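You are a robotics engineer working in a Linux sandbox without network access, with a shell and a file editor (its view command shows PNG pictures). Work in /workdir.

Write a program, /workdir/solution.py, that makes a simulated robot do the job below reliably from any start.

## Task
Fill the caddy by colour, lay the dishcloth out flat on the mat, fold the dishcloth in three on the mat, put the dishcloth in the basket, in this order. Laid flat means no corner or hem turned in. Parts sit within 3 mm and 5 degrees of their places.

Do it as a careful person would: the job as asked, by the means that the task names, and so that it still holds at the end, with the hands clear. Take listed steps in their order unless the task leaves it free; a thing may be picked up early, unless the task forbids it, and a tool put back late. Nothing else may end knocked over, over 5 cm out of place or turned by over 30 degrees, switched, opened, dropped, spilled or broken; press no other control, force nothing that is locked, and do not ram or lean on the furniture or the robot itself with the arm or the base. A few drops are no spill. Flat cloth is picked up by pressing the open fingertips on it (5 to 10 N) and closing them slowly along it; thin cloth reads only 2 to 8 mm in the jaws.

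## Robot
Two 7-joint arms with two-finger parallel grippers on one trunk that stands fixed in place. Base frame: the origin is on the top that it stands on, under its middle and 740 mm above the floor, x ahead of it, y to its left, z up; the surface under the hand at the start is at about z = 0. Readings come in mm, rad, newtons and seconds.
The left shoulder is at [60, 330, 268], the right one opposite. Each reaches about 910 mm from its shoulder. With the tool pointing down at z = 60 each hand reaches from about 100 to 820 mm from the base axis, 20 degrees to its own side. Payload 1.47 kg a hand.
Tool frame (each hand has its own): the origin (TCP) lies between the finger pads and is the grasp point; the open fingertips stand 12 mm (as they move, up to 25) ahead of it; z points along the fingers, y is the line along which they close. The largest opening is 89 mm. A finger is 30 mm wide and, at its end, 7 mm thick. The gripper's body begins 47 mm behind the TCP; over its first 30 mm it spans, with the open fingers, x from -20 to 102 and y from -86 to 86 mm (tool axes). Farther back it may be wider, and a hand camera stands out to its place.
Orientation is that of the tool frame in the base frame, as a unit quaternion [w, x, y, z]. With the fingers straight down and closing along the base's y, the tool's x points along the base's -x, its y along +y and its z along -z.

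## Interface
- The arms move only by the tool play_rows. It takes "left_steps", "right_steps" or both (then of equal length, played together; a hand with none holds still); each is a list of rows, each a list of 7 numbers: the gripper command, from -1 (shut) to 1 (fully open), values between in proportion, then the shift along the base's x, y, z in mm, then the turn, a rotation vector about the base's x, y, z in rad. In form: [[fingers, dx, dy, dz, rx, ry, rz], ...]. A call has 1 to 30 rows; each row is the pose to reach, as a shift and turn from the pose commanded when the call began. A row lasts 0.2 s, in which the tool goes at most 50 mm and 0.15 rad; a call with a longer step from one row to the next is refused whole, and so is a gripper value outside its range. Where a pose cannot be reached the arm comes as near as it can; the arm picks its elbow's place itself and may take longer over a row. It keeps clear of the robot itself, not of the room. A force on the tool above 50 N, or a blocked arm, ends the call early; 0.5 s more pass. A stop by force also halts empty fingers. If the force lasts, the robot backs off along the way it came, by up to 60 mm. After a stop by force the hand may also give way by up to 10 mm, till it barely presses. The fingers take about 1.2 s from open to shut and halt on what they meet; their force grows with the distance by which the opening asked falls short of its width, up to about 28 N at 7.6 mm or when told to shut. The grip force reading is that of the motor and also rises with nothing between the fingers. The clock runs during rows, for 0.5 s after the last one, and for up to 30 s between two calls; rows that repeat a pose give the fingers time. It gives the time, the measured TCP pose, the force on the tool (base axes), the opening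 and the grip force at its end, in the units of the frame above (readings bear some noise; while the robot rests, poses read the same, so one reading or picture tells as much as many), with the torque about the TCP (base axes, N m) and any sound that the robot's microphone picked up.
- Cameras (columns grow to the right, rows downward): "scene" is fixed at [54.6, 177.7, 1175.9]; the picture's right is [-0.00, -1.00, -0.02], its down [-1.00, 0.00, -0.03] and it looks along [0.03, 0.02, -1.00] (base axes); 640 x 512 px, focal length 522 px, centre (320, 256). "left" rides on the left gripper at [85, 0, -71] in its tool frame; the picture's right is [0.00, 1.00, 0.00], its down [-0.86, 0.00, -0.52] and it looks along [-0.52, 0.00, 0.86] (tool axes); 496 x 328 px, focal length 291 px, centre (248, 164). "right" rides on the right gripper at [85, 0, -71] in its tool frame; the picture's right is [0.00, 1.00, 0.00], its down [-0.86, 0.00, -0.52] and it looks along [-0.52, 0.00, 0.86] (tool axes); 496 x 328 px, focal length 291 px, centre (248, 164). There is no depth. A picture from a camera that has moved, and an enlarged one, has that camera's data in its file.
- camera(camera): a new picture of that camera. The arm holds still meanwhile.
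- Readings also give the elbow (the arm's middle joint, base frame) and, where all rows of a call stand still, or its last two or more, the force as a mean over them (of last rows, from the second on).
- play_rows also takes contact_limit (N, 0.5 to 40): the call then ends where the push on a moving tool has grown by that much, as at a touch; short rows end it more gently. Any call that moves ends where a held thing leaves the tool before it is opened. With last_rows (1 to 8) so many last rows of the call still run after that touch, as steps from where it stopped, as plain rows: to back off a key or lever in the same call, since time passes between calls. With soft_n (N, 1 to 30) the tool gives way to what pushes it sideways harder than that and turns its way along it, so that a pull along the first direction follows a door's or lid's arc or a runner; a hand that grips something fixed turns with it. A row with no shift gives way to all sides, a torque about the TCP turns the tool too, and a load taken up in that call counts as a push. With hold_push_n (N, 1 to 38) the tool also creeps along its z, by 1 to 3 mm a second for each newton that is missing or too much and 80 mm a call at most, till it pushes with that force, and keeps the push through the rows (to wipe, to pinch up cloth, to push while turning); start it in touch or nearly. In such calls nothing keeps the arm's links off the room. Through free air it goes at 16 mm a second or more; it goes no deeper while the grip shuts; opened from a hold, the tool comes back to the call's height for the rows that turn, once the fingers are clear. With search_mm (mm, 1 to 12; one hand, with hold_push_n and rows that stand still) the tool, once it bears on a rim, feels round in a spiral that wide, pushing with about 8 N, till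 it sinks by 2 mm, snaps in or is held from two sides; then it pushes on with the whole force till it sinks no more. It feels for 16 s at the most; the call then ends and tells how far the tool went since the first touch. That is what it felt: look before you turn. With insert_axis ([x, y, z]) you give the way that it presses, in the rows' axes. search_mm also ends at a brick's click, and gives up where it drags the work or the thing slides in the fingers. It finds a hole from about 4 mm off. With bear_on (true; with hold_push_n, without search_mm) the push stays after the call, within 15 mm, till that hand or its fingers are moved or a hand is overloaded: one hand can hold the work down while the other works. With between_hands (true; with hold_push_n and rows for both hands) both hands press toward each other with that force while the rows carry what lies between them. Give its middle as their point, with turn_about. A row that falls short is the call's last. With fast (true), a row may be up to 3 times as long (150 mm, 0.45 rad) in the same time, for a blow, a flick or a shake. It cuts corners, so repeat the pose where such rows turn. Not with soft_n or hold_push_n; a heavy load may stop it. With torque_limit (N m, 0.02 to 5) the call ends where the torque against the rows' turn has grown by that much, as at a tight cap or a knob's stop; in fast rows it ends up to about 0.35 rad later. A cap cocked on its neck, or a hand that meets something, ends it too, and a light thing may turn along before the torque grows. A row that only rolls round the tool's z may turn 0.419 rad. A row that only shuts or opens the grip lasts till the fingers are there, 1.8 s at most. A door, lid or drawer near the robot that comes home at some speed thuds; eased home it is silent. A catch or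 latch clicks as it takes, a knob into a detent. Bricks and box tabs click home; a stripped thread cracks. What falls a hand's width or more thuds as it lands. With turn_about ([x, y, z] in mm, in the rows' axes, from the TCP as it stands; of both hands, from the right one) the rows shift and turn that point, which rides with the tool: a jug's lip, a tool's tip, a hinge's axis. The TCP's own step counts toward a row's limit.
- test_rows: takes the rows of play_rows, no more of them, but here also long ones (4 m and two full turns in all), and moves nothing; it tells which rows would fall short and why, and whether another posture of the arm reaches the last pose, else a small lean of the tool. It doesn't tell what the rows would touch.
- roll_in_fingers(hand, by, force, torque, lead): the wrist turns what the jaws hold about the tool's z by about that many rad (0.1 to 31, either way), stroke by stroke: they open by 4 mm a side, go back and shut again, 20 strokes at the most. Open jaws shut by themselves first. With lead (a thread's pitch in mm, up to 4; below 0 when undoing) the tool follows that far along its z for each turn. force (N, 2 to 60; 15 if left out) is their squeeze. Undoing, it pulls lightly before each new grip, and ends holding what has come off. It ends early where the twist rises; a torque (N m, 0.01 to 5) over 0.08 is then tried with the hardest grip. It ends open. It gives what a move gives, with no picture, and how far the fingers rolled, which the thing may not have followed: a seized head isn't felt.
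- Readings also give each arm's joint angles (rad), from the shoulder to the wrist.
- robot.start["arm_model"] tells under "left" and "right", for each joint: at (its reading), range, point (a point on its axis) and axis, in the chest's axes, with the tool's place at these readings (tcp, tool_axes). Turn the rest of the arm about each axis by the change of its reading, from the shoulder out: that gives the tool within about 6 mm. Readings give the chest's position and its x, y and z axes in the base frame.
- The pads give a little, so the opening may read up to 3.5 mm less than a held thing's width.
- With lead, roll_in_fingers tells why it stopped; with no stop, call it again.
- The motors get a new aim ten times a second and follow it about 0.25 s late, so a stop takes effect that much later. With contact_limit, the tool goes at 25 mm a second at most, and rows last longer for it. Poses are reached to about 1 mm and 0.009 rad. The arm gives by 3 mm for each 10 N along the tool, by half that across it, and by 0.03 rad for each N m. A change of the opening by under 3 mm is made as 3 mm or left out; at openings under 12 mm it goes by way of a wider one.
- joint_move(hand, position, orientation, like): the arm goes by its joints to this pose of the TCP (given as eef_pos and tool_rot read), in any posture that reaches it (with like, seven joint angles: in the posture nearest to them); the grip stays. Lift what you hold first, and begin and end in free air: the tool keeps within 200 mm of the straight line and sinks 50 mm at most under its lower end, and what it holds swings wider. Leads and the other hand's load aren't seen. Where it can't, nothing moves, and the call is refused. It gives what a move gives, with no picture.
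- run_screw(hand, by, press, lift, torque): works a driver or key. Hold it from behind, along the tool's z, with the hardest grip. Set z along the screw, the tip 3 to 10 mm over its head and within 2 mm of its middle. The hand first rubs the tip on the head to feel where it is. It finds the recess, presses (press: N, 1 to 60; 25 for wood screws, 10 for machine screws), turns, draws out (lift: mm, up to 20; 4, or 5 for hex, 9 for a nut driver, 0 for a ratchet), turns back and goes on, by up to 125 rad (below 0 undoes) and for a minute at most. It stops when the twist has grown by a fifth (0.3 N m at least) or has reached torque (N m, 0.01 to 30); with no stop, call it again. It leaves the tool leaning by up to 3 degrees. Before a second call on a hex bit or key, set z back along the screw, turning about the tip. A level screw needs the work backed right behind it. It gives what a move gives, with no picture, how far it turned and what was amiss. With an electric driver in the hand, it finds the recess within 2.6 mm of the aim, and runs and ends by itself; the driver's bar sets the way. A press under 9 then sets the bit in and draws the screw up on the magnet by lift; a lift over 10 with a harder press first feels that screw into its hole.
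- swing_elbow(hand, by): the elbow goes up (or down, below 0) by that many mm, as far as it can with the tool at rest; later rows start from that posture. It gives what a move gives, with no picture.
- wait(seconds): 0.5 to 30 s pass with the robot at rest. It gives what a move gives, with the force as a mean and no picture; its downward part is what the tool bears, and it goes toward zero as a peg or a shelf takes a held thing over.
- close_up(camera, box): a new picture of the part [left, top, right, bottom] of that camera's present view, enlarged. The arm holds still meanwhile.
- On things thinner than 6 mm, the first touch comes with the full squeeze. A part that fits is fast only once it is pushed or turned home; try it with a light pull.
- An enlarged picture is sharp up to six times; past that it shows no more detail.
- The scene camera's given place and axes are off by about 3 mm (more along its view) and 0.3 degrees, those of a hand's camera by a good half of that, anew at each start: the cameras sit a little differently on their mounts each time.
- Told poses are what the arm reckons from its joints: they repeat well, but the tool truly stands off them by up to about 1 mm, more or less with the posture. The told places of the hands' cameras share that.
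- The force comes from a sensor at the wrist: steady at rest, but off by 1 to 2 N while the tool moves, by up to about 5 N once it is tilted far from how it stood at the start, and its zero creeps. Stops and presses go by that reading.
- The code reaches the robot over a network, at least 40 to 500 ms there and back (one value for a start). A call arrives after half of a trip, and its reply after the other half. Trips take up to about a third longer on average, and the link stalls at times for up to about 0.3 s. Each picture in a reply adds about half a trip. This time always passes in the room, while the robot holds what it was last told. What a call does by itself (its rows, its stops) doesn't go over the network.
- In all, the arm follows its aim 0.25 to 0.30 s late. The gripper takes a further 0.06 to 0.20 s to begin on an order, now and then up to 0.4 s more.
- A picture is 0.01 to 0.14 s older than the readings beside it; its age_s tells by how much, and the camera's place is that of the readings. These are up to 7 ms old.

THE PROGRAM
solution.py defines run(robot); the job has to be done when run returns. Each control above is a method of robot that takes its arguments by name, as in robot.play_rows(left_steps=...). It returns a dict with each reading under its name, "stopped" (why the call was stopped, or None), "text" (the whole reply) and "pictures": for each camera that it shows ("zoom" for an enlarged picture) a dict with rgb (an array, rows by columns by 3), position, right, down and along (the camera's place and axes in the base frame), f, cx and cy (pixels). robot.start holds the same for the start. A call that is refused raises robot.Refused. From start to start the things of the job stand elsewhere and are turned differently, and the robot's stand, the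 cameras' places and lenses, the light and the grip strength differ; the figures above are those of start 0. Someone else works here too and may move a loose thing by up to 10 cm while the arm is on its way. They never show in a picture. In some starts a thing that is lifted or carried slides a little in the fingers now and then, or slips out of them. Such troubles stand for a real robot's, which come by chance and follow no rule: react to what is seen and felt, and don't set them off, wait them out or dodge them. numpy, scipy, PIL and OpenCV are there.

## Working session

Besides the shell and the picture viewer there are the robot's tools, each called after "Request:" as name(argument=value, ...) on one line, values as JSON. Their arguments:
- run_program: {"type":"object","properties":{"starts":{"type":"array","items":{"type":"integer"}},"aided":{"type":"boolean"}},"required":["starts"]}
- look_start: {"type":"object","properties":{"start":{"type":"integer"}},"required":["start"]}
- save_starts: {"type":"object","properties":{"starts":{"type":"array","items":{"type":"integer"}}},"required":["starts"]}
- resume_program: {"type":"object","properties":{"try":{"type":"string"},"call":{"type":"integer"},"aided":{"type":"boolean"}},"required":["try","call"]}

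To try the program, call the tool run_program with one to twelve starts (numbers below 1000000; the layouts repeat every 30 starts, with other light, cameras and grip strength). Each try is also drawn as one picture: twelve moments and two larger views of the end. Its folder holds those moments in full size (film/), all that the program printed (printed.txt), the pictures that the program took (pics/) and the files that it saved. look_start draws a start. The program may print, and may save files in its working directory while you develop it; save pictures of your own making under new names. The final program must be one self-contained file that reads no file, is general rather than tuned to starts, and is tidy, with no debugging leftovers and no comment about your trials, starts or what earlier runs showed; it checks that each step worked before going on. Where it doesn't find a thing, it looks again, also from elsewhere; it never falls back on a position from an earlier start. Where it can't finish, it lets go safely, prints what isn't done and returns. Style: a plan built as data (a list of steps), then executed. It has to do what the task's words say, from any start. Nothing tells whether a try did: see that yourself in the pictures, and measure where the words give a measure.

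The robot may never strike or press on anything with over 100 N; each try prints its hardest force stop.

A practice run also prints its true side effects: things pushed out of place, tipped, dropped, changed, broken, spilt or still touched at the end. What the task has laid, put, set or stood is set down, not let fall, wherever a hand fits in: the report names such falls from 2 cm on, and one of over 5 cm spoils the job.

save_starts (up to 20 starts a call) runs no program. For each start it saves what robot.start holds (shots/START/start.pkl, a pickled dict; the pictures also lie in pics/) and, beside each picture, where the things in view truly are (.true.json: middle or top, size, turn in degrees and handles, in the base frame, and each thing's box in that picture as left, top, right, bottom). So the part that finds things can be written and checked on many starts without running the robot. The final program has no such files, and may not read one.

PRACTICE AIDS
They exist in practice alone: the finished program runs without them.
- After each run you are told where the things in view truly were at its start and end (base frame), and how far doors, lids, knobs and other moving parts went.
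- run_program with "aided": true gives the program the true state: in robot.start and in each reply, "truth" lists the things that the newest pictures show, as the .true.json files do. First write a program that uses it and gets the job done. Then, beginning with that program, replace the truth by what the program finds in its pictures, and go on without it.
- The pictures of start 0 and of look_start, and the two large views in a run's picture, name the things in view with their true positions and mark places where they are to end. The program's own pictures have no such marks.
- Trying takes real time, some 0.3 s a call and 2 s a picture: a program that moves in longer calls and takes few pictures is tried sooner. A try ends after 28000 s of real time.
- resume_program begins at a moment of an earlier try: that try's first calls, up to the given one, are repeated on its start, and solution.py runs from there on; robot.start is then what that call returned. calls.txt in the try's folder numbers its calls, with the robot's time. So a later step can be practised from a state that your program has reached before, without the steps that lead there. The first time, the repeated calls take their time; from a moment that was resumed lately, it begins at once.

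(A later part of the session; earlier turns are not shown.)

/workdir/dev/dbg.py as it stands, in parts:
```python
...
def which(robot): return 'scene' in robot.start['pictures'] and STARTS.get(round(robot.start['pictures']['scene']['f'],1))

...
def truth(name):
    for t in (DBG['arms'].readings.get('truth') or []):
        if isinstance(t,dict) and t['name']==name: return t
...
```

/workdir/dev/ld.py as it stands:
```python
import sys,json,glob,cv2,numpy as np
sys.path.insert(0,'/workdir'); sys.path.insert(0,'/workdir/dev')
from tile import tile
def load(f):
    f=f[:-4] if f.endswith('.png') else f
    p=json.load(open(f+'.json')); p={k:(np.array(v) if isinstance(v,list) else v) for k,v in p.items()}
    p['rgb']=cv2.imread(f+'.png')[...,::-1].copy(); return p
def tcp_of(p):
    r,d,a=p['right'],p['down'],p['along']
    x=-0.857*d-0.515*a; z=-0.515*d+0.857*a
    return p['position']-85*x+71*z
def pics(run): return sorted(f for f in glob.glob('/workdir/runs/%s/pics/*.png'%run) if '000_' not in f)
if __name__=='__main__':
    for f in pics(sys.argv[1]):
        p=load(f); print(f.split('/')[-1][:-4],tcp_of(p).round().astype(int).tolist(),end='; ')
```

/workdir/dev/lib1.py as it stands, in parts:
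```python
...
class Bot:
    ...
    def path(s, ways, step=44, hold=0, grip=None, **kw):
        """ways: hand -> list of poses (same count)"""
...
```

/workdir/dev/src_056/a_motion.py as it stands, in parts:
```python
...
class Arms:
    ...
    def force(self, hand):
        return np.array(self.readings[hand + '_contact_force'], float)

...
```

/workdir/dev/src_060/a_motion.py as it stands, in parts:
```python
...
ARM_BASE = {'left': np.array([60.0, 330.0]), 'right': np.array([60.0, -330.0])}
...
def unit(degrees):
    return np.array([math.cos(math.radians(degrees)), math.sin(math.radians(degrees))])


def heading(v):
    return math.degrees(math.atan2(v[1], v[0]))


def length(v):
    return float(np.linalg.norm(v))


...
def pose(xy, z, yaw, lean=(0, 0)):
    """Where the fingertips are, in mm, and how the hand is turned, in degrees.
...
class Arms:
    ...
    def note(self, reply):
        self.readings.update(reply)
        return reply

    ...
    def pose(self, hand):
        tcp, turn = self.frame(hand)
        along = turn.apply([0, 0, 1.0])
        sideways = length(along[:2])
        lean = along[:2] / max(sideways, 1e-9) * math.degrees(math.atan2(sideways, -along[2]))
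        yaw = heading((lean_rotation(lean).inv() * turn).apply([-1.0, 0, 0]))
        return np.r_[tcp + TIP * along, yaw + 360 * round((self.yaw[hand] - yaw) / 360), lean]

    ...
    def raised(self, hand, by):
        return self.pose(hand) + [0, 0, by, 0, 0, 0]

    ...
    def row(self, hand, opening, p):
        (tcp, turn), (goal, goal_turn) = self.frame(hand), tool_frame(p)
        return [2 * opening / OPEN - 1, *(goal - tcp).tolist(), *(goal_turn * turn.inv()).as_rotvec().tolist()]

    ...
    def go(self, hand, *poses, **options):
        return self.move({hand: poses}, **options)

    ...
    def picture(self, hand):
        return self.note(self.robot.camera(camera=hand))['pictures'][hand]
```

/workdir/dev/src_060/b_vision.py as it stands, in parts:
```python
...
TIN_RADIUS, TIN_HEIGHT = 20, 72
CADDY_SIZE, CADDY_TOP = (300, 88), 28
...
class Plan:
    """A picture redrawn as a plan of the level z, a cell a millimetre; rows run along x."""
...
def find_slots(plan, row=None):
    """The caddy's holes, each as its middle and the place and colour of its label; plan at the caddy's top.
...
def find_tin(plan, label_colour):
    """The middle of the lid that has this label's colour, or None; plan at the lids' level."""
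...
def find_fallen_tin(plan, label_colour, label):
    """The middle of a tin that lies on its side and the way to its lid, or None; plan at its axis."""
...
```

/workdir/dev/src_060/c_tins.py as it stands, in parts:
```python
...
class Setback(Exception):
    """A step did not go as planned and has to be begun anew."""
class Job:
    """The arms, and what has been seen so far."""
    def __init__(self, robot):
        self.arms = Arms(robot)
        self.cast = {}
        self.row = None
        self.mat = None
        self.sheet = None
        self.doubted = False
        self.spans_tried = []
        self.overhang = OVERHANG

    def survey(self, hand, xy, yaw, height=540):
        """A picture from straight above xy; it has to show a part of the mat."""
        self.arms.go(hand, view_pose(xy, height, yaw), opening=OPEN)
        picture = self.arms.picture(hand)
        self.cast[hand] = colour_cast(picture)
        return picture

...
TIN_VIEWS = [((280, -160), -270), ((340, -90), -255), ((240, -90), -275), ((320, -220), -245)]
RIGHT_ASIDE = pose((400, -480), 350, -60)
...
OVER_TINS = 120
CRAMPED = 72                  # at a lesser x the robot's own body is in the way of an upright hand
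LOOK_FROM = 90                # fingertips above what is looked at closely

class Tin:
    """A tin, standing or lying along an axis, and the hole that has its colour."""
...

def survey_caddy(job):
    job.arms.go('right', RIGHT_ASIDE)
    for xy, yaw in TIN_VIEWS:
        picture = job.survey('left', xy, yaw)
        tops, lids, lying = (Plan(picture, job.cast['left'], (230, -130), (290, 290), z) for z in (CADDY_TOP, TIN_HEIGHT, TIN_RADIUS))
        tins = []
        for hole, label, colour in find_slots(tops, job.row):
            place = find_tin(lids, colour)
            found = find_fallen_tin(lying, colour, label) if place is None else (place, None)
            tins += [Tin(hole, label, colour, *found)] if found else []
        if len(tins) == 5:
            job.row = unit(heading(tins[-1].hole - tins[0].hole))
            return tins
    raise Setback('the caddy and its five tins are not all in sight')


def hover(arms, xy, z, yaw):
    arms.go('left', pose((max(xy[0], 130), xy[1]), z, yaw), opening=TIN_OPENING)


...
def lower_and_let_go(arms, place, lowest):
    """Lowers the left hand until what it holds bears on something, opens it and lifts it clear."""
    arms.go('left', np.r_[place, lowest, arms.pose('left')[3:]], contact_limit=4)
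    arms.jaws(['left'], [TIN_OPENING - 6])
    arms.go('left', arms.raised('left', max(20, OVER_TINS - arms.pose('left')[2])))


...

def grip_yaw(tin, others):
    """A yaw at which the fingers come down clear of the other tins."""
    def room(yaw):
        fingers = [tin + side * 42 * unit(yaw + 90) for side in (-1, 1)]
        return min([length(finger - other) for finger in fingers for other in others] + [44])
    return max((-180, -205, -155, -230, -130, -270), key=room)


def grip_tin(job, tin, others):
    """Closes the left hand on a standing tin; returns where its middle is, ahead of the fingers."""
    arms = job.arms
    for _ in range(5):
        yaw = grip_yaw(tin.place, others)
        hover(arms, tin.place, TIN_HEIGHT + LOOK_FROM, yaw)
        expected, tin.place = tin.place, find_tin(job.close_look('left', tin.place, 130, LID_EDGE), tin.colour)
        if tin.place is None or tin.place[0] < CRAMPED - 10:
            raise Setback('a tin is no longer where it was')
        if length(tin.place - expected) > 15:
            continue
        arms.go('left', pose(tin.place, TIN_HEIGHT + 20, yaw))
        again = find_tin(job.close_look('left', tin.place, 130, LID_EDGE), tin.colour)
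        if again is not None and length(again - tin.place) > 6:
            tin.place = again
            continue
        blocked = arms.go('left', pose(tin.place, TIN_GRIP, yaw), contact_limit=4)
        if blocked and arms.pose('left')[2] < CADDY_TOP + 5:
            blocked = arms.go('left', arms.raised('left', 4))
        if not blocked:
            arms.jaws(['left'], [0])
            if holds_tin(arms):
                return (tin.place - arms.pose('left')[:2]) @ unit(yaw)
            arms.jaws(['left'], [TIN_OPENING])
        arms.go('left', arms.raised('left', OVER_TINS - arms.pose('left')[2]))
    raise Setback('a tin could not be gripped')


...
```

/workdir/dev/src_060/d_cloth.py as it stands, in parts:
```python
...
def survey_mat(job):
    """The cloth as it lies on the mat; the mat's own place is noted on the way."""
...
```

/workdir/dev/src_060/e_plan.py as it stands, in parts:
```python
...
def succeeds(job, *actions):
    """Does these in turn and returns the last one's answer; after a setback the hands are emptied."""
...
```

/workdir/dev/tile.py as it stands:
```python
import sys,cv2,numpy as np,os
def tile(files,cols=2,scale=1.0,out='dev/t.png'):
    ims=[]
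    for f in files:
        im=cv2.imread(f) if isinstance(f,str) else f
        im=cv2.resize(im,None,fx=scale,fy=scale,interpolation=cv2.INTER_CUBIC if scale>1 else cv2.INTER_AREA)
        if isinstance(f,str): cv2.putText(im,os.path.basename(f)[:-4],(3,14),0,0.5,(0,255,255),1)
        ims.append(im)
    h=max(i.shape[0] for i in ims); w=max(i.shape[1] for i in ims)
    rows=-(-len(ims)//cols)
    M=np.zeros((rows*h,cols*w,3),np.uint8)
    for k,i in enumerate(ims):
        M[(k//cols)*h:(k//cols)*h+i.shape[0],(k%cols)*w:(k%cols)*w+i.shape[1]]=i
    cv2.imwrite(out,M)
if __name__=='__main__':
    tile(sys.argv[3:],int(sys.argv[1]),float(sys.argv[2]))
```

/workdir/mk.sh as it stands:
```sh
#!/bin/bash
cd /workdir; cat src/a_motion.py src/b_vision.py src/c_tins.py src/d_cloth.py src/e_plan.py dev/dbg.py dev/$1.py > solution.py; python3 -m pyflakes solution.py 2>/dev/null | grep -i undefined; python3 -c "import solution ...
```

```bash
cd /workdir && python3 - <<'E'
import sys; sys.path.insert(0,'dev')
from ld import *
ns=['272_right','274_right','284_right','289_left','295_right','306_left']
ims=[cv2.imread('runs/061_start84/pics/%s.png'%n) for n in ns]
tile(ims,3,1.25)
E
cat > dev/y1.py <<'E'
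@guarded
def run(robot):
    job=Job(robot); arms=job.arms
    p=arms.pose('left'); print(p)
    r=robot.play_rows(left_steps=[arms.row('left',62,p-[0,0,z,0,0,0]) for z in (33,65)],contact_limit=4); arms.note(r)
    print(r['text']); print(arms.pose('left'))
    arms.go('left',p)
    for yaw in (-155,-130,-110):
        arms.go('left',pose(p[:2],p[2],yaw))
        print(yaw,arms.go('left',pose(p[:2],27,yaw),contact_limit=4),arms.pose('left'),arms.force('left'))
        arms.picture('left')
        arms.go('left',pose(p[:2],p[2],yaw))
E
./mk.sh y1
```

```text
(no output)
```

View /workdir/dev/t.png

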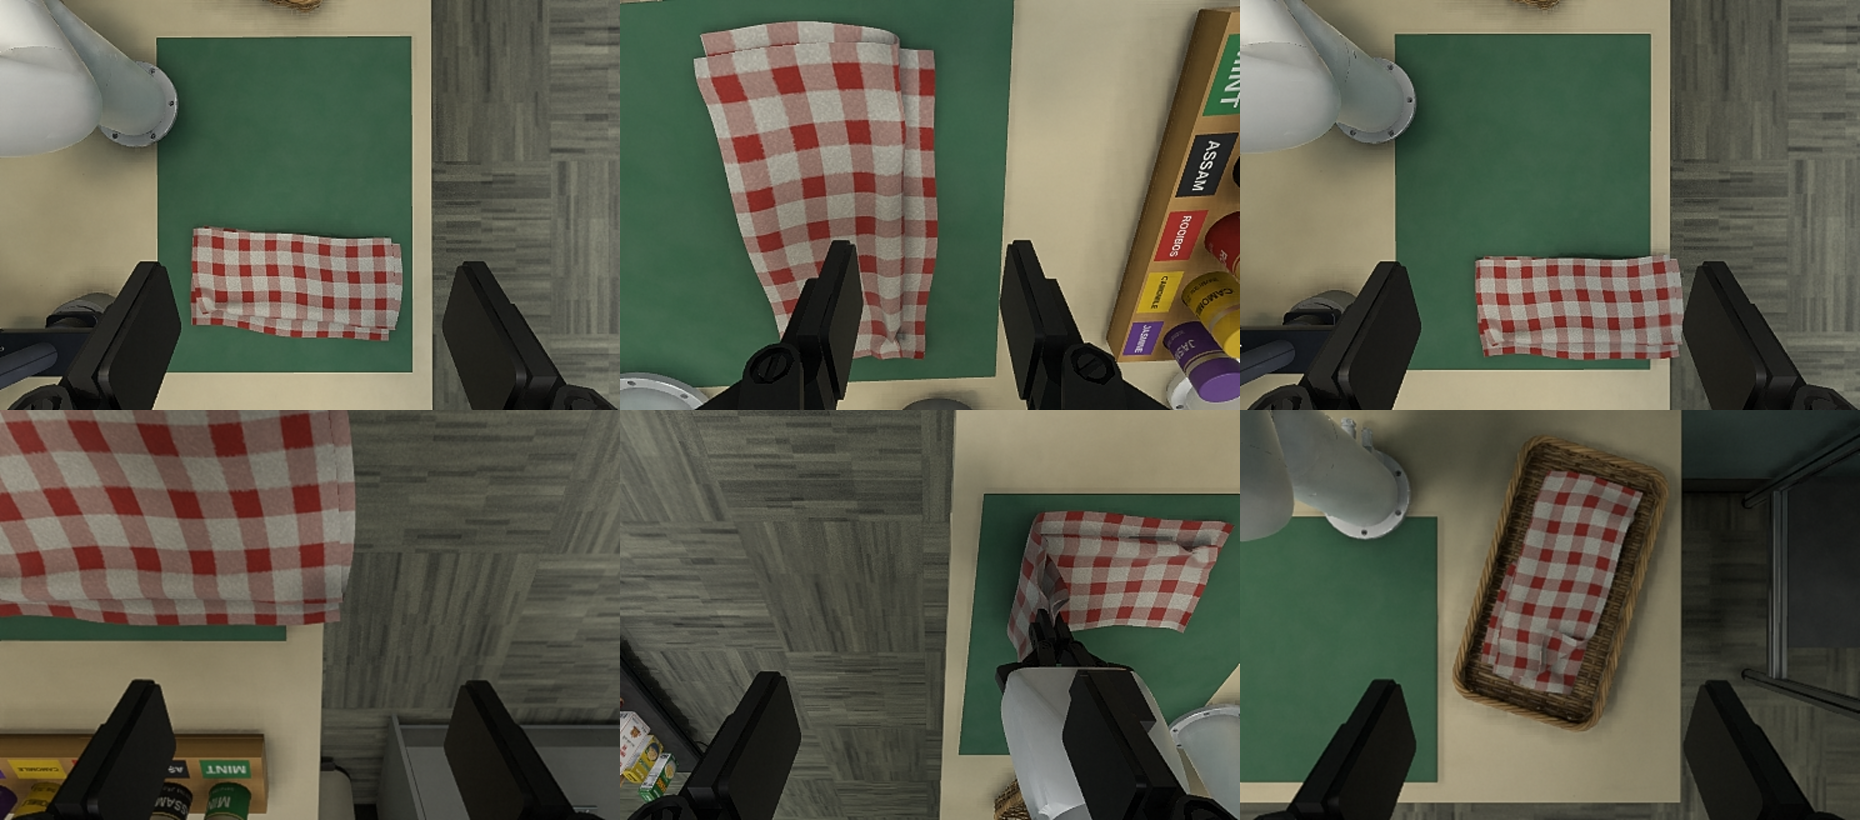

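Request:
resume_program(try="061_start91", call=119)

```text
start 91: the program ran to its end; ended at 187 s after 14 calls; force stops 0; side effects: none; picture: runs/062_start91/film.png
truly, at the start (base frame, mm): mint tin middle [225.0, -135.0, 36.0], turned 129.0 degrees; assam tin middle [433.0, -124.0, 36.0], turned 53.0 degrees; rooibos tin middle [91.0, -122.0, 36.0], turned 154.0 degrees; camomile tin middle [355.0, -127.0, 36.0], turned 84.0 degrees; jasmine tin middle [290.0, -114.0, 36.0], turned 96.0 degrees; dishcloth middle [280.0, 585.0, 23.0], its own corners [[148.0, 512.0, 9.0], [396.0, 528.0, 13.0], [411.0, 660.0, 9.0], [159.0, 660.0, 9.0]], 32% lying open; cloth basket top [254.0, 589.0, 8.0], turned 87.0 degrees; basket middle [254.0, 589.0, 21.0], turned 87.0 degrees; tea caddy middle [295.0, -225.0, 14.0], turned 90.0 degrees
truly, at the end (base frame, mm): mint tin middle [225.0, -135.0, 36.0], turned 129.0 degrees; assam tin middle [433.0, -124.0, 36.0], turned 53.0 degrees; rooibos tin middle [85.0, -190.0, 36.0], turned 157.0 degrees; jasmine tin middle [179.0, -236.0, 42.0], turned 97.0 degrees; dishcloth middle [280.0, 585.0, 23.0], its own corners [[148.0, 512.0, 9.0], [396.0, 528.0, 13.0], [411.0, 660.0, 9.0], [159.0, 660.0, 9.0]], 32% lying open; mat top [280.0, 180.0, 3.0], turned 90.0 degrees; cloth basket top [254.0, 589.0, 8.0], turned 87.0 degrees; tea caddy middle [295.0, -225.0, 14.0], turned 90.0 degrees
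[  88.2 -189.2   91.1 -180.1    0.     0.1]
time: 170.3
left_eef_pos: [88.0, -189.6, 116.7]
left_tool_rot: [0.0, 1.0, -0.001, 0.0]
left_contact_force: [0.1, -0.1, 0.2]
left_ft_torque: [0.02, 0.02, 0.0]
left_finger_gap: 61.6
left_grip_force: 0.2
left_joint angles: [1.136, 0.325, 0.407, 1.993, -0.168, 0.855, 1.632]
left_elbow: [100.0, 195.0, 530.0]
left hand out of reach, approached as far as the arm can: row 1 (row 1: the arm would meet the other arm; short by 33.0 mm and 0.0 rad)
right_eef_pos: [400.0, -480.3, 375.3]
right_tool_rot: [-0.001, 0.499, 0.867, -0.002]
right_contact_force: [0.2, 0.1, -0.2]
right_ft_torque: [-0.01, 0.04, 0.0]
right_finger_gap: 88.9
right_grip_force: 0.1
right_joint angles: [0.497, -0.48, -0.677, 1.953, -0.295, 1.578, -2.222]
right_elbow: [-11.0, -405.9, 546.9]
left joints allow a turn about the tool's z of: [0.0, 0.0]
chest position: [-0.2, 0.3, 268.0]
chest axes: [[1.0, 0.0, 0.0], [0.0, 1.0, 0.0], [0.0, 0.0, 1.0]]
[  88.  -189.6   91.7 -180.1    0.     0. ]
-155 None [  87.1 -189.2   26.7 -155.2    0.1    0. ] [-0.1 -0.1 -0.1]
-130 None [  88.5 -190.    26.5 -129.6    0.2   -0.2] [ 0.  -0.1  0.2]
-110 None [  88.5 -188.6   26.6 -109.8    0.2   -0. ] [-0.1 -0.1  0.1]
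```

```bash
cd /workdir && python3 - <<'E'
s=open('src/c_tins.py').read()
old=s[s.index('def survey_caddy(job):'):s.index('def hover(')]
new='''def see_tins(job, xy, yaw):
    """The tins that show from above xy."""
    picture = job.survey('left', xy, yaw)
    tops, lids, lying = (Plan(picture, job.cast['left'], (230, -130), (290, 290), z) for z in (CADDY_TOP, TIN_HEIGHT, TIN_RADIUS))
    tins = []
    for hole, label, colour in find_slots(tops, job.row):
        place = find_tin(lids, colour)
        found = find_fallen_tin(lying, colour, label) if place is None else (place, None)
        tins += [Tin(hole, label, colour, *found)] if found else []
    return tins


def survey_caddy(job):
    """The five tins, each time from another place. One that is partly hidden may seem to lie, so that takes two views."""
    job.arms.go('right', RIGHT_ASIDE)
    sightings = []
    for view in itertools.islice(job.tin_views, len(TIN_VIEWS)):
        tins = see_tins(job, *view)
        if len(tins) == 5:
            job.row = unit(heading(tins[-1].hole - tins[0].hole))
            sightings.append(tins)
            if len(sightings) == 2 or all(tin.axis is None for tin in tins):
                break
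    if not sightings:
        raise Setback('the caddy and its five tins are not all in sight')
    return sightings[-1]


'''
s=s.replace(old,new)
s=s.replace("        self.row = None\n","        self.tin_views = itertools.cycle(TIN_VIEWS)\n        self.row = None\n")
old=s[s.index('def grip_yaw('):s.index('def grip_tin(')]
new='''def grip_yaw(tin, others):
    """A yaw at which the fingers come down clear of the other tins, and the hand clear of the right arm."""
    def room(yaw):
        fingers = [tin + side * 42 * unit(yaw + 90) for side in (-1, 1)]
        to_arm = (ARM_BASE['right'] - tin + 35 * unit(yaw)) @ np.array([unit(yaw), unit(yaw + 90)]).T
        beside_hand = length(np.maximum(abs(to_arm) - HAND_HALF_SIZE, 0))
        return min([length(finger - other) for finger in fingers for other in others] + [44, beside_hand - 25])
    return max((-180, -205, -155, -230, -130, -270, -110), key=room)


'''
s=s.replace(old,new)
s=s.replace("LOOK_FROM = 90 ","HAND_HALF_SIZE = (67, 86)     # of the gripper's body with its camera, seen from above\nLOOK_FROM = 90 ")
s=s.replace("""        hover(arms, tin.place, TIN_HEIGHT + LOOK_FROM, yaw)
        expected, tin.place""","""        hover(arms, tin.place - max(HOVER_X - tin.place[0], 0) * unit(max(yaw, -180)), TIN_HEIGHT + LOOK_FROM, yaw)
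        expected, tin.place""")
s=s.replace("pose((max(xy[0], 130), xy[1]), z, yaw)","pose((max(xy[0], HOVER_X), xy[1]), z, yaw)")
s=s.replace("CRAMPED = 72 ","HOVER_X = 130                 # the least x from which the hand looks down\nCRAMPED = 72 ")
open('src/c_tins.py','w').write(s)
E
cat > dev/y2.py <<'E'
@guarded
def run(robot):
    job=Job(robot); survey_mat(job); job.arms.go('right',RIGHT_ASIDE)
    ref=None; out=[]
    for v in TIN_VIEWS:
        tins=see_tins(job,*v)
        out.append((len(tins),sum(t.axis is not None for t in tins),[t.place.round().astype(int).tolist() for t in tins]))
    for o in out: print(*o)
E
./mk.sh y2; sed -n '/^TIN_VIEWS/,/^class Tin/p' src/c_tins.py
```

```text
TIN_VIEWS = [((280, -160), -270), ((340, -90), -255), ((240, -90), -275), ((320, -220), -245)]
RIGHT_ASIDE = pose((400, -480), 350, -60)
LID_EDGE = TIN_HEIGHT - 1.5
TIN_GRIP = 27                 # fingertips above the foot of a held tin
TIN_OPENING = 62
OVER_TINS = 120
HOVER_X = 130                 # the least x from which the hand looks down
CRAMPED = 72                  # at a lesser x the robot's own body is in the way of an upright hand
HAND_HALF_SIZE = (67, 86)     # of the gripper's body with its camera, seen from above
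LOOK_FROM = 90                # fingertips above what is looked at closely


class Tin:
```

Request:
run_program(starts=[89,87,91,84,62,70], aided=true)

```text
start 89: the program ran to its end; ended at 25 s after 12 calls; force stops 0; side effects: none; picture: runs/063_start89/film.png
truly, at the start (base frame, mm): mint tin middle [222.0, -125.0, 36.0], turned 125.0 degrees; assam tin middle [434.0, -120.0, 36.0], turned 44.0 degrees; rooibos tin middle [75.0, -102.0, 36.0], turned 131.0 degrees; camomile tin middle [363.0, -116.0, 36.0], turned 72.0 degrees; jasmine tin middle [296.0, -118.0, 36.0], turned 97.0 degrees; dishcloth middle [268.0, 566.0, 23.0], its own corners [[150.0, 472.0, 9.0], [392.0, 529.0, 13.0], [385.0, 662.0, 9.0], [136.0, 620.0, 9.0]], 32% lying open; cloth basket top [241.0, 566.0, 8.0], turned 96.0 degrees; basket middle [241.0, 566.0, 21.0], turned 96.0 degrees
truly, at the end (base frame, mm): mint tin middle [222.0, -125.0, 36.0], turned 125.0 degrees; assam tin middle [434.0, -120.0, 36.0], turned 44.0 degrees; rooibos tin middle [75.0, -102.0, 36.0], turned 131.0 degrees; camomile tin middle [363.0, -116.0, 36.0], turned 72.0 degrees; jasmine tin middle [296.0, -118.0, 36.0], turned 97.0 degrees; dishcloth middle [268.0, 566.0, 23.0], its own corners [[150.0, 472.0, 9.0], [392.0, 529.0, 13.0], [385.0, 662.0, 9.0], [136.0, 620.0, 9.0]], 32% lying open; cloth basket top [241.0, 566.0, 8.0], turned 96.0 degrees; tea caddy middle [295.0, -225.0, 14.0], turned 90.0 degrees
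5 1 [[292, -120], [359, -118], [63, -101], [428, -122], [219, -126]]
5 0 [[292, -118], [358, -118], [72, -103], [428, -122], [218, -126]]
5 0 [[291, -119], [359, -118], [72, -102], [429, -122], [218, -125]]
5 1 [[292, -120], [359, -119], [57, -94], [429, -122], [219, -126]]

start 87: the program ran to its end; ended at 25 s after 12 calls; force stops 0; side effects: none; picture: runs/063_start87/film.png
truly, at the start (base frame, mm): mint tin middle [225.0, -119.0, 36.0], turned 122.0 degrees; assam tin middle [443.0, -135.0, 36.0], turned 59.0 degrees; rooibos tin middle [89.0, -116.0, 36.0], turned 133.0 degrees; camomile tin middle [359.0, -130.0, 36.0], turned 52.0 degrees; jasmine tin middle [291.0, -140.0, 36.0], turned 101.0 degrees; dishcloth middle [249.0, 570.0, 23.0], its own corners [[112.0, 506.0, 9.0], [360.0, 505.0, 13.0], [385.0, 636.0, 9.0], [133.0, 653.0, 9.0]], 33% lying open; mat top [280.0, 180.0, 3.0], turned 90.0 degrees; cloth basket top [223.0, 576.0, 8.0], turned 83.0 degrees; basket middle [223.0, 576.0, 21.0], turned 83.0 degrees; tea caddy middle [295.0, -225.0, 14.0], turned 90.0 degrees
truly, at the end (base frame, mm): mint tin middle [225.0, -119.0, 36.0], turned 122.0 degrees; assam tin middle [443.0, -135.0, 36.0], turned 59.0 degrees; rooibos tin middle [89.0, -116.0, 36.0], turned 133.0 degrees; camomile tin middle [359.0, -130.0, 36.0], turned 52.0 degrees; jasmine tin middle [291.0, -140.0, 36.0], turned 101.0 degrees; dishcloth middle [249.0, 570.0, 23.0], its own corners [[112.0, 506.0, 9.0], [360.0, 505.0, 13.0], [385.0, 636.0, 9.0], [133.0, 653.0, 9.0]], 33% lying open; mat top [280.0, 180.0, 3.0], turned 90.0 degrees; cloth basket top [223.0, 576.0, 8.0], turned 83.0 degrees; tea caddy middle [295.0, -225.0, 14.0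], turned 90.0 degrees
5 0 [[292, -138], [360, -128], [92, -115], [442, -133], [227, -118]]
5 0 [[293, -138], [360, -127], [92, -114], [443, -132], [228, -117]]
5 0 [[292, -137], [361, -126], [92, -114], [443, -132], [227, -116]]
4 0 [[292, -140], [360, -128], [442, -134], [226, -118]]

start 91: the program ran to its end; ended at 25 s after 12 calls; force stops 0; side effects: none; picture: runs/063_start91/film.png
truly, at the start (base frame, mm): mint tin middle [225.0, -135.0, 36.0], turned 129.0 degrees; assam tin middle [433.0, -124.0, 36.0], turned 53.0 degrees; rooibos tin middle [91.0, -122.0, 36.0], turned 154.0 degrees; camomile tin middle [355.0, -127.0, 36.0], turned 84.0 degrees; jasmine tin middle [290.0, -114.0, 36.0], turned 96.0 degrees; dishcloth middle [280.0, 585.0, 23.0], its own corners [[148.0, 512.0, 9.0], [396.0, 528.0, 13.0], [411.0, 660.0, 9.0], [159.0, 660.0, 9.0]], 32% lying open; cloth basket top [254.0, 589.0, 8.0], turned 87.0 degrees; basket middle [254.0, 589.0, 21.0], turned 87.0 degrees; tea caddy middle [295.0, -225.0, 14.0], turned 90.0 degrees
truly, at the end (base frame, mm): mint tin middle [225.0, -135.0, 36.0], turned 129.0 degrees; assam tin middle [433.0, -124.0, 36.0], turned 53.0 degrees; rooibos tin middle [91.0, -122.0, 36.0], turned 154.0 degrees; camomile tin middle [355.0, -127.0, 36.0], turned 84.0 degrees; jasmine tin middle [290.0, -114.0, 36.0], turned 96.0 degrees; dishcloth middle [280.0, 585.0, 23.0], its own corners [[148.0, 512.0, 9.0], [396.0, 528.0, 13.0], [411.0, 660.0, 9.0], [159.0, 660.0, 9.0]], 32% lying open; mat top [280.0, 180.0, 3.0], turned 90.0 degrees; cloth basket top [254.0, 589.0, 8.0], turned 87.0 degrees; tea caddy middle [295.0, -225.0, 14.0], turned 90.0 degrees
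5 0 [[294, -118], [358, -130], [96, -126], [436, -128], [229, -138]]
5 0 [[294, -116], [358, -129], [96, -124], [437, -128], [229, -138]]
5 0 [[292, -117], [359, -130], [95, -125], [437, -128], [228, -136]]
4 0 [[294, -116], [359, -129], [437, -127], [230, -138]]

start 84: the program ran to its end; ended at 29 s after 12 calls; force stops 0; side effects: none; picture: runs/063_start84/film.png
truly, at the start (base frame, mm): mint tin middle [222.0, -125.0, 36.0], turned 125.0 degrees; assam tin middle [435.0, -125.0, 36.0], turned 50.0 degrees; rooibos tin middle [132.0, -128.0, 36.0], turned 146.0 degrees; camomile tin middle [364.0, -133.0, 36.0], turned 67.0 degrees; jasmine tin middle [285.0, -136.0, 36.0], turned 92.0 degrees; dishcloth middle [213.0, 594.0, 23.0], its own corners [[68.0, 555.0, 9.0], [312.0, 511.0, 13.0], [359.0, 636.0, 9.0], [114.0, 696.0, 9.0]], 32% lying open; mat top [280.0, 180.0, 3.0], turned 90.0 degrees; cloth basket top [189.0, 604.0, 8.0], turned 73.0 degrees; basket middle [189.0, 604.0, 21.0], turned 73.0 degrees; tea caddy middle [295.0, -225.0, 14.0], turned 90.0 degrees
truly, at the end (base frame, mm): mint tin middle [222.0, -125.0, 36.0], turned 125.0 degrees; assam tin middle [435.0, -125.0, 36.0], turned 50.0 degrees; rooibos tin middle [132.0, -128.0, 36.0], turned 146.0 degrees; camomile tin middle [364.0, -133.0, 36.0], turned 67.0 degrees; jasmine tin middle [285.0, -136.0, 36.0], turned 92.0 degrees; dishcloth middle [213.0, 594.0, 23.0], its own corners [[68.0, 555.0, 9.0], [312.0, 511.0, 13.0], [359.0, 636.0, 9.0], [114.0, 696.0, 9.0]], 32% lying open; mat top [280.0, 180.0, 3.0], turned 90.0 degrees; cloth basket top [189.0, 604.0, 8.0], turned 73.0 degrees; tea caddy middle [295.0, -225.0, 14.0], turned 90.0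 degrees
5 0 [[284, -136], [362, -134], [133, -128], [433, -127], [222, -125]]
5 0 [[284, -135], [362, -133], [133, -127], [432, -126], [222, -124]]
5 0 [[284, -135], [363, -134], [133, -127], [434, -126], [222, -124]]
5 0 [[284, -136], [362, -134], [132, -128], [432, -127], [221, -126]]

start 62: the program ran to its end; ended at 25 s after 12 calls; force stops 0; side effects: none; picture: runs/063_start62/film.png
truly, at the start (base frame, mm): mint tin middle [222.0, -125.0, 36.0], turned 125.0 degrees; assam tin middle [437.0, -134.0, 36.0], turned 47.0 degrees; rooibos tin middle [99.0, -135.0, 36.0], turned 158.0 degrees; camomile tin middle [365.0, -145.0, 36.0], turned 90.0 degrees; jasmine tin middle [291.0, -129.0, 36.0], turned 105.0 degrees; dishcloth middle [264.0, 593.0, 23.0], its own corners [[139.0, 510.0, 9.0], [384.0, 547.0, 13.0], [388.0, 680.0, 9.0], [137.0, 658.0, 9.0]], 32% lying open; mat top [280.0, 180.0, 3.0], turned 90.0 degrees; cloth basket top [237.0, 595.0, 8.0], turned 92.0 degrees; basket middle [237.0, 595.0, 21.0], turned 92.0 degrees; tea caddy middle [295.0, -225.0, 14.0], turned 90.0 degrees
truly, at the end (base frame, mm): mint tin middle [222.0, -125.0, 36.0], turned 125.0 degrees; assam tin middle [437.0, -134.0, 36.0], turned 47.0 degrees; rooibos tin middle [99.0, -135.0, 36.0], turned 158.0 degrees; camomile tin middle [365.0, -145.0, 36.0], turned 90.0 degrees; jasmine tin middle [291.0, -129.0, 36.0], turned 105.0 degrees; dishcloth middle [264.0, 593.0, 23.0], its own corners [[139.0, 510.0, 9.0], [384.0, 547.0, 13.0], [388.0, 680.0, 9.0], [137.0, 658.0, 9.0]], 32% lying open; cloth basket top [237.0, 595.0, 8.0], turned 92.0 degrees; tea caddy middle [295.0, -225.0, 14.0], turned 90.0 degrees
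5 0 [[287, -130], [361, -146], [98, -136], [430, -135], [219, -126]]
5 0 [[288, -129], [361, -146], [98, -136], [429, -134], [220, -126]]
5 0 [[286, -129], [360, -145], [97, -134], [430, -134], [218, -124]]
4 0 [[287, -132], [361, -148], [431, -138], [219, -128]]

start 70: the program ran to its end; ended at 31 s after 12 calls; force stops 0; side effects: none; picture: runs/063_start70/film.png
truly, at the start (base frame, mm): mint tin middle [222.0, -125.0, 36.0], turned 125.0 degrees; assam tin middle [443.0, -120.0, 36.0], turned 44.0 degrees; rooibos tin middle [120.0, -130.0, 36.0], turned 172.0 degrees; camomile tin middle [377.0, -120.0, 36.0], turned 80.0 degrees; jasmine tin middle [302.0, -130.0, 36.0], turned 90.0 degrees; dishcloth middle [197.0, 582.0, 23.0], its own corners [[89.0, 478.0, 9.0], [324.0, 556.0, 13.0], [305.0, 689.0, 9.0], [61.0, 624.0, 9.0]], 32% lying open; mat top [280.0, 180.0, 3.0], turned 90.0 degrees; cloth basket top [171.0, 579.0, 8.0], turned 102.0 degrees; basket middle [171.0, 579.0, 21.0], turned 102.0 degrees; tea caddy middle [295.0, -225.0, 14.0], turned 90.0 degrees
truly, at the end (base frame, mm): mint tin middle [222.0, -125.0, 36.0], turned 125.0 degrees; assam tin middle [443.0, -120.0, 36.0], turned 44.0 degrees; rooibos tin middle [120.0, -130.0, 36.0], turned 172.0 degrees; camomile tin middle [377.0, -120.0, 36.0], turned 80.0 degrees; jasmine tin middle [302.0, -130.0, 36.0], turned 90.0 degrees; dishcloth middle [197.0, 582.0, 23.0], its own corners [[89.0, 478.0, 9.0], [324.0, 556.0, 13.0], [305.0, 689.0, 9.0], [61.0, 624.0, 9.0]], 32% lying open; mat top [280.0, 180.0, 3.0], turned 90.0 degrees; cloth basket top [171.0, 579.0, 8.0], turned 102.0 degrees; tea caddy middle [295.0, -225.0, 14.0], turned 90.0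 degrees
5 0 [[303, -130], [379, -119], [122, -128], [445, -120], [224, -124]]
5 0 [[303, -128], [378, -119], [122, -128], [444, -120], [224, -124]]
5 0 [[302, -128], [380, -120], [122, -128], [445, -120], [224, -124]]
5 0 [[302, -130], [378, -119], [121, -128], [443, -121], [223, -124]]
```

```bash
cd /workdir && sed -i 's/^TIN_VIEWS = .*/TIN_VIEWS = [((280, -135), -270), ((340, -90), -255), ((240, -90), -275), ((220, -150), -262)]/' src/c_tins.py
cat > dev/y3.py <<'E'
SPOTS={29:(80,-225),27:(115,-232),1:(62,-195),26:(95,-205),0:(45,-165),2:(105,-180)}
@guarded
def run(robot):
    job=Job(robot); survey_mat(job); arms=job.arms
    spot=SPOTS[which(robot)]
    tins=survey_caddy(job); tin=min(tins,key=lambda t:t.place[0]); others=[t.place for t in tins if t is not tin]
    grip_tin(job,tin,others); here=arms.pose('left')
    print(arms.go('left',arms.raised('left',12),pose((100,-150),here[2]+12,-118),pose(spot,here[2]+12,-118),contact_limit=4),arms.pose('left'))
    lower_and_let_go(arms,arms.pose('left')[:2],here[2]-4)
    arms.go('left',pose((160,-140),170,-150))
    for i in range(5):
        if succeeds(job,fill_caddy,caddy_is_full): print('full after',i+1); break
    for v in TIN_VIEWS:
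        tins=see_tins(job,*v); print(len(tins),[round(length(t.place-t.hole),1) for t in tins],end=' ')
E
./mk.sh y3
```

```text
(no output)
```

Request:
run_program(starts=[89,87,61,86,60,62], aided=true)

```text
start 89: the program ran to its end; ended at 8 s after 3 calls; force stops 0; side effects: none; picture: runs/064_start89/film.png
truly, at the start (base frame, mm): mint tin middle [222.0, -125.0, 36.0], turned 125.0 degrees; assam tin middle [434.0, -120.0, 36.0], turned 44.0 degrees; rooibos tin middle [75.0, -102.0, 36.0], turned 131.0 degrees; camomile tin middle [363.0, -116.0, 36.0], turned 72.0 degrees; jasmine tin middle [296.0, -118.0, 36.0], turned 97.0 degrees; dishcloth middle [268.0, 566.0, 23.0], its own corners [[150.0, 472.0, 9.0], [392.0, 529.0, 13.0], [385.0, 662.0, 9.0], [136.0, 620.0, 9.0]], 32% lying open; cloth basket top [241.0, 566.0, 8.0], turned 96.0 degrees; basket middle [241.0, 566.0, 21.0], turned 96.0 degrees
truly, at the end (base frame, mm): mint tin middle [222.0, -125.0, 36.0], turned 125.0 degrees; assam tin middle [434.0, -120.0, 36.0], turned 44.0 degrees; rooibos tin middle [75.0, -102.0, 36.0], turned 131.0 degrees; camomile tin middle [363.0, -116.0, 36.0], turned 72.0 degrees; jasmine tin middle [296.0, -118.0, 36.0], turned 97.0 degrees; dishcloth middle [268.0, 566.0, 23.0], its own corners [[150.0, 472.0, 9.0], [392.0, 529.0, 13.0], [385.0, 662.0, 9.0], [136.0, 620.0, 9.0]], 32% lying open; mat top [280.0, 180.0, 3.0], turned 90.0 degrees; cloth basket top [241.0, 566.0, 8.0], turned 96.0 degrees; basket middle [241.0, 566.0, 21.0], turned 96.0 degrees
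EXC KeyError(None) [('run', 1366), ('run', 1400)]

start 87: the program ran to its end; ended at 8 s after 3 calls; force stops 0; side effects: none; picture: runs/064_start87/film.png
truly, at the start (base frame, mm): mint tin middle [225.0, -119.0, 36.0], turned 122.0 degrees; assam tin middle [443.0, -135.0, 36.0], turned 59.0 degrees; rooibos tin middle [89.0, -116.0, 36.0], turned 133.0 degrees; camomile tin middle [359.0, -130.0, 36.0], turned 52.0 degrees; jasmine tin middle [291.0, -140.0, 36.0], turned 101.0 degrees; dishcloth middle [249.0, 570.0, 23.0], its own corners [[112.0, 506.0, 9.0], [360.0, 505.0, 13.0], [385.0, 636.0, 9.0], [133.0, 653.0, 9.0]], 33% lying open; mat top [280.0, 180.0, 3.0], turned 90.0 degrees; cloth basket top [223.0, 576.0, 8.0], turned 83.0 degrees; basket middle [223.0, 576.0, 21.0], turned 83.0 degrees; tea caddy middle [295.0, -225.0, 14.0], turned 90.0 degrees
truly, at the end (base frame, mm): mint tin middle [225.0, -119.0, 36.0], turned 122.0 degrees; assam tin middle [443.0, -135.0, 36.0], turned 59.0 degrees; rooibos tin middle [89.0, -116.0, 36.0], turned 133.0 degrees; camomile tin middle [359.0, -130.0, 36.0], turned 52.0 degrees; jasmine tin middle [291.0, -140.0, 36.0], turned 101.0 degrees; dishcloth middle [249.0, 570.0, 23.0], its own corners [[112.0, 506.0, 9.0], [360.0, 505.0, 13.0], [385.0, 636.0, 9.0], [133.0, 653.0, 9.0]], 33% lying open; mat top [280.0, 180.0, 3.0], turned 90.0 degrees; basket middle [223.0, 576.0, 21.0], turned 83.0 degrees
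EXC KeyError(None) [('run', 1366), ('run', 1400)]

start 61: the program ran to its end; ended at 8 s after 3 calls; force stops 0; side effects: none; picture: runs/064_start61/film.png
truly, at the start (base frame, mm): mint tin middle [225.0, -135.0, 36.0], turned 129.0 degrees; assam tin middle [433.0, -124.0, 36.0], turned 53.0 degrees; rooibos tin middle [91.0, -122.0, 36.0], turned 154.0 degrees; camomile tin middle [355.0, -127.0, 36.0], turned 84.0 degrees; jasmine tin middle [290.0, -114.0, 36.0], turned 96.0 degrees; dishcloth middle [280.0, 585.0, 23.0], its own corners [[148.0, 512.0, 9.0], [396.0, 528.0, 13.0], [411.0, 660.0, 9.0], [159.0, 660.0, 9.0]], 32% lying open; mat top [280.0, 180.0, 3.0], turned 90.0 degrees; cloth basket top [254.0, 589.0, 8.0], turned 87.0 degrees; basket middle [254.0, 589.0, 21.0], turned 87.0 degrees; tea caddy middle [295.0, -225.0, 14.0], turned 90.0 degrees
truly, at the end (base frame, mm): mint tin middle [225.0, -135.0, 36.0], turned 129.0 degrees; assam tin middle [433.0, -124.0, 36.0], turned 53.0 degrees; rooibos tin middle [91.0, -122.0, 36.0], turned 154.0 degrees; camomile tin middle [355.0, -127.0, 36.0], turned 84.0 degrees; jasmine tin middle [290.0, -114.0, 36.0], turned 96.0 degrees; dishcloth middle [280.0, 585.0, 23.0], its own corners [[148.0, 512.0, 9.0], [396.0, 528.0, 13.0], [411.0, 660.0, 9.0], [159.0, 660.0, 9.0]], 32% lying open; mat top [280.0, 180.0, 3.0], turned 90.0 degrees; cloth basket top [254.0, 589.0, 8.0], turned 87.0 degrees; basket middle [254.0, 589.0, 21.0], turned 87.0 degrees
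EXC KeyError(None) [('run', 1366), ('run', 1400)]

start 86: the program ran to its end; ended at 9 s after 3 calls; force stops 0; side effects: none; picture: runs/064_start86/film.png
truly, at the start (base frame, mm): mint tin middle [222.0, -125.0, 36.0], turned 125.0 degrees; assam tin middle [434.0, -124.0, 36.0], turned 44.0 degrees; rooibos tin middle [105.0, -114.0, 36.0], turned 144.0 degrees; camomile tin middle [364.0, -125.0, 36.0], turned 80.0 degrees; jasmine tin middle [290.0, -140.0, 36.0], turned 95.0 degrees; dishcloth middle [297.0, 609.0, 23.0], its own corners [[190.0, 504.0, 9.0], [424.0, 585.0, 13.0], [403.0, 717.0, 9.0], [160.0, 650.0, 9.0]], 32% lying open; cloth basket top [271.0, 606.0, 8.0], turned 102.0 degrees; basket middle [271.0, 606.0, 21.0], turned 102.0 degrees; tea caddy middle [295.0, -225.0, 14.0], turned 90.0 degrees
truly, at the end (base frame, mm): mint tin middle [222.0, -125.0, 36.0], turned 125.0 degrees; assam tin middle [434.0, -124.0, 36.0], turned 44.0 degrees; rooibos tin middle [105.0, -114.0, 36.0], turned 144.0 degrees; camomile tin middle [364.0, -125.0, 36.0], turned 80.0 degrees; jasmine tin middle [290.0, -140.0, 36.0], turned 95.0 degrees; dishcloth middle [297.0, 609.0, 23.0], its own corners [[190.0, 504.0, 9.0], [424.0, 585.0, 13.0], [403.0, 717.0, 9.0], [160.0, 650.0, 9.0]], 32% lying open; mat top [280.0, 180.0, 3.0], turned 90.0 degrees; cloth basket top [271.0, 606.0, 8.0], turned 102.0 degrees; basket middle [271.0, 606.0, 21.0], turned 102.0 degrees
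EXC KeyError(None) [('run', 1366), ('run', 1400)]

start 60: the program ran to its end; ended at 8 s after 3 calls; force stops 0; side effects: none; picture: runs/064_start60/film.png
truly, at the start (base frame, mm): mint tin middle [223.0, -126.0, 36.0], turned 129.0 degrees; assam tin middle [440.0, -123.0, 36.0], turned 40.0 degrees; rooibos tin middle [100.0, -140.0, 36.0], turned 160.0 degrees; camomile tin middle [358.0, -137.0, 36.0], turned 84.0 degrees; jasmine tin middle [293.0, -125.0, 36.0], turned 100.0 degrees; dishcloth middle [304.0, 585.0, 23.0], its own corners [[164.0, 529.0, 9.0], [412.0, 515.0, 13.0], [444.0, 644.0, 9.0], [193.0, 675.0, 9.0]], 32% lying open; cloth basket top [278.0, 593.0, 8.0], turned 80.0 degrees; basket middle [278.0, 593.0, 21.0], turned 80.0 degrees; tea caddy middle [295.0, -225.0, 14.0], turned 90.0 degrees
truly, at the end (base frame, mm): mint tin middle [223.0, -126.0, 36.0], turned 129.0 degrees; assam tin middle [440.0, -123.0, 36.0], turned 40.0 degrees; rooibos tin middle [100.0, -140.0, 36.0], turned 160.0 degrees; camomile tin middle [358.0, -137.0, 36.0], turned 84.0 degrees; jasmine tin middle [293.0, -125.0, 36.0], turned 100.0 degrees; dishcloth middle [304.0, 585.0, 23.0], its own corners [[164.0, 529.0, 9.0], [412.0, 515.0, 13.0], [444.0, 644.0, 9.0], [193.0, 675.0, 9.0]], 32% lying open; mat top [280.0, 180.0, 3.0], turned 90.0 degrees; cloth basket top [278.0, 593.0, 8.0], turned 80.0 degrees; basket middle [278.0, 593.0, 21.0], turned 80.0 degrees
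EXC KeyError(None) [('run', 1366), ('run', 1400)]

start 62: the program ran to its end; ended at 9 s after 3 calls; force stops 0; side effects: none; picture: runs/064_start62/film.png
truly, at the start (base frame, mm): mint tin middle [222.0, -125.0, 36.0], turned 125.0 degrees; assam tin middle [437.0, -134.0, 36.0], turned 47.0 degrees; rooibos tin middle [99.0, -135.0, 36.0], turned 158.0 degrees; camomile tin middle [365.0, -145.0, 36.0], turned 90.0 degrees; jasmine tin middle [291.0, -129.0, 36.0], turned 105.0 degrees; dishcloth middle [264.0, 593.0, 23.0], its own corners [[139.0, 510.0, 9.0], [384.0, 547.0, 13.0], [388.0, 680.0, 9.0], [137.0, 658.0, 9.0]], 32% lying open; mat top [280.0, 180.0, 3.0], turned 90.0 degrees; cloth basket top [237.0, 595.0, 8.0], turned 92.0 degrees; basket middle [237.0, 595.0, 21.0], turned 92.0 degrees; tea caddy middle [295.0, -225.0, 14.0], turned 90.0 degrees
truly, at the end (base frame, mm): mint tin middle [222.0, -125.0, 36.0], turned 125.0 degrees; assam tin middle [437.0, -134.0, 36.0], turned 47.0 degrees; rooibos tin middle [99.0, -135.0, 36.0], turned 158.0 degrees; camomile tin middle [365.0, -145.0, 36.0], turned 90.0 degrees; jasmine tin middle [291.0, -129.0, 36.0], turned 105.0 degrees; dishcloth middle [264.0, 593.0, 23.0], its own corners [[139.0, 510.0, 9.0], [384.0, 547.0, 13.0], [388.0, 680.0, 9.0], [137.0, 658.0, 9.0]], 32% lying open; mat top [280.0, 180.0, 3.0], turned 90.0 degrees; basket middle [237.0, 595.0, 21.0], turned 92.0 degrees
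EXC KeyError(None) [('run', 1366), ('run', 1400)]
```

```bash
cd /workdir && python3 - <<'E'
s=open('dev/y3.py').read()
s=s.replace("SPOTS={29:(80,-225),27:(115,-232),1:(62,-195),26:(95,-205),0:(45,-165),2:(105,-180)}","SPOTS={(75,-102):(80,-225),(89,-116):(115,-232),(91,-122):(62,-195),(105,-114):(95,-205),(100,-140):(45,-165),(99,-135):(105,-180)}")
s=s.replace("    spot=SPOTS[which(robot)]\n","")
s=s.replace("    grip_tin(job,tin,others)","    t=truth('rooibos tin'); at=np.array(t['middle'][:2]) if t and 'middle' in t else tin.place\n    spot=SPOTS[min(SPOTS,key=lambda k:length(at-k))]; print('spot',spot)\n    grip_tin(job,tin,others)")
open('dev/y3.py','w').write(s)
E
./mk.sh y3; python3 -c "
import json,glob
f=glob.glob('shots/*/pics/*scene*.true.json')[0]; d=json.load(open(f)); print(str(d)[:400])"
```

```text
{'time_s': 0.0, 'things': [{'name': 'mint tin', 'centre': [222.0, -125.0, 36.0], 'size': [40.0, 40.0, 72.0], 'yaw': 125.0, 'tilt': 0, 'foot_top_z': [0.0, 72.0], 'box': [333, 157, 349, 182]}, {'name': 'assam tin', 'centre': [451.0, -119.0, 36.0], 'size': [40.0, 40.0, 72.0], 'yaw': 44.0, 'tilt': 0, 'foot_top_z': [0.0, 72.0], 'box': [258, 125, 274, 144]}, {'name': 'rooibos tin', 'centre': [102.0, -13
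```

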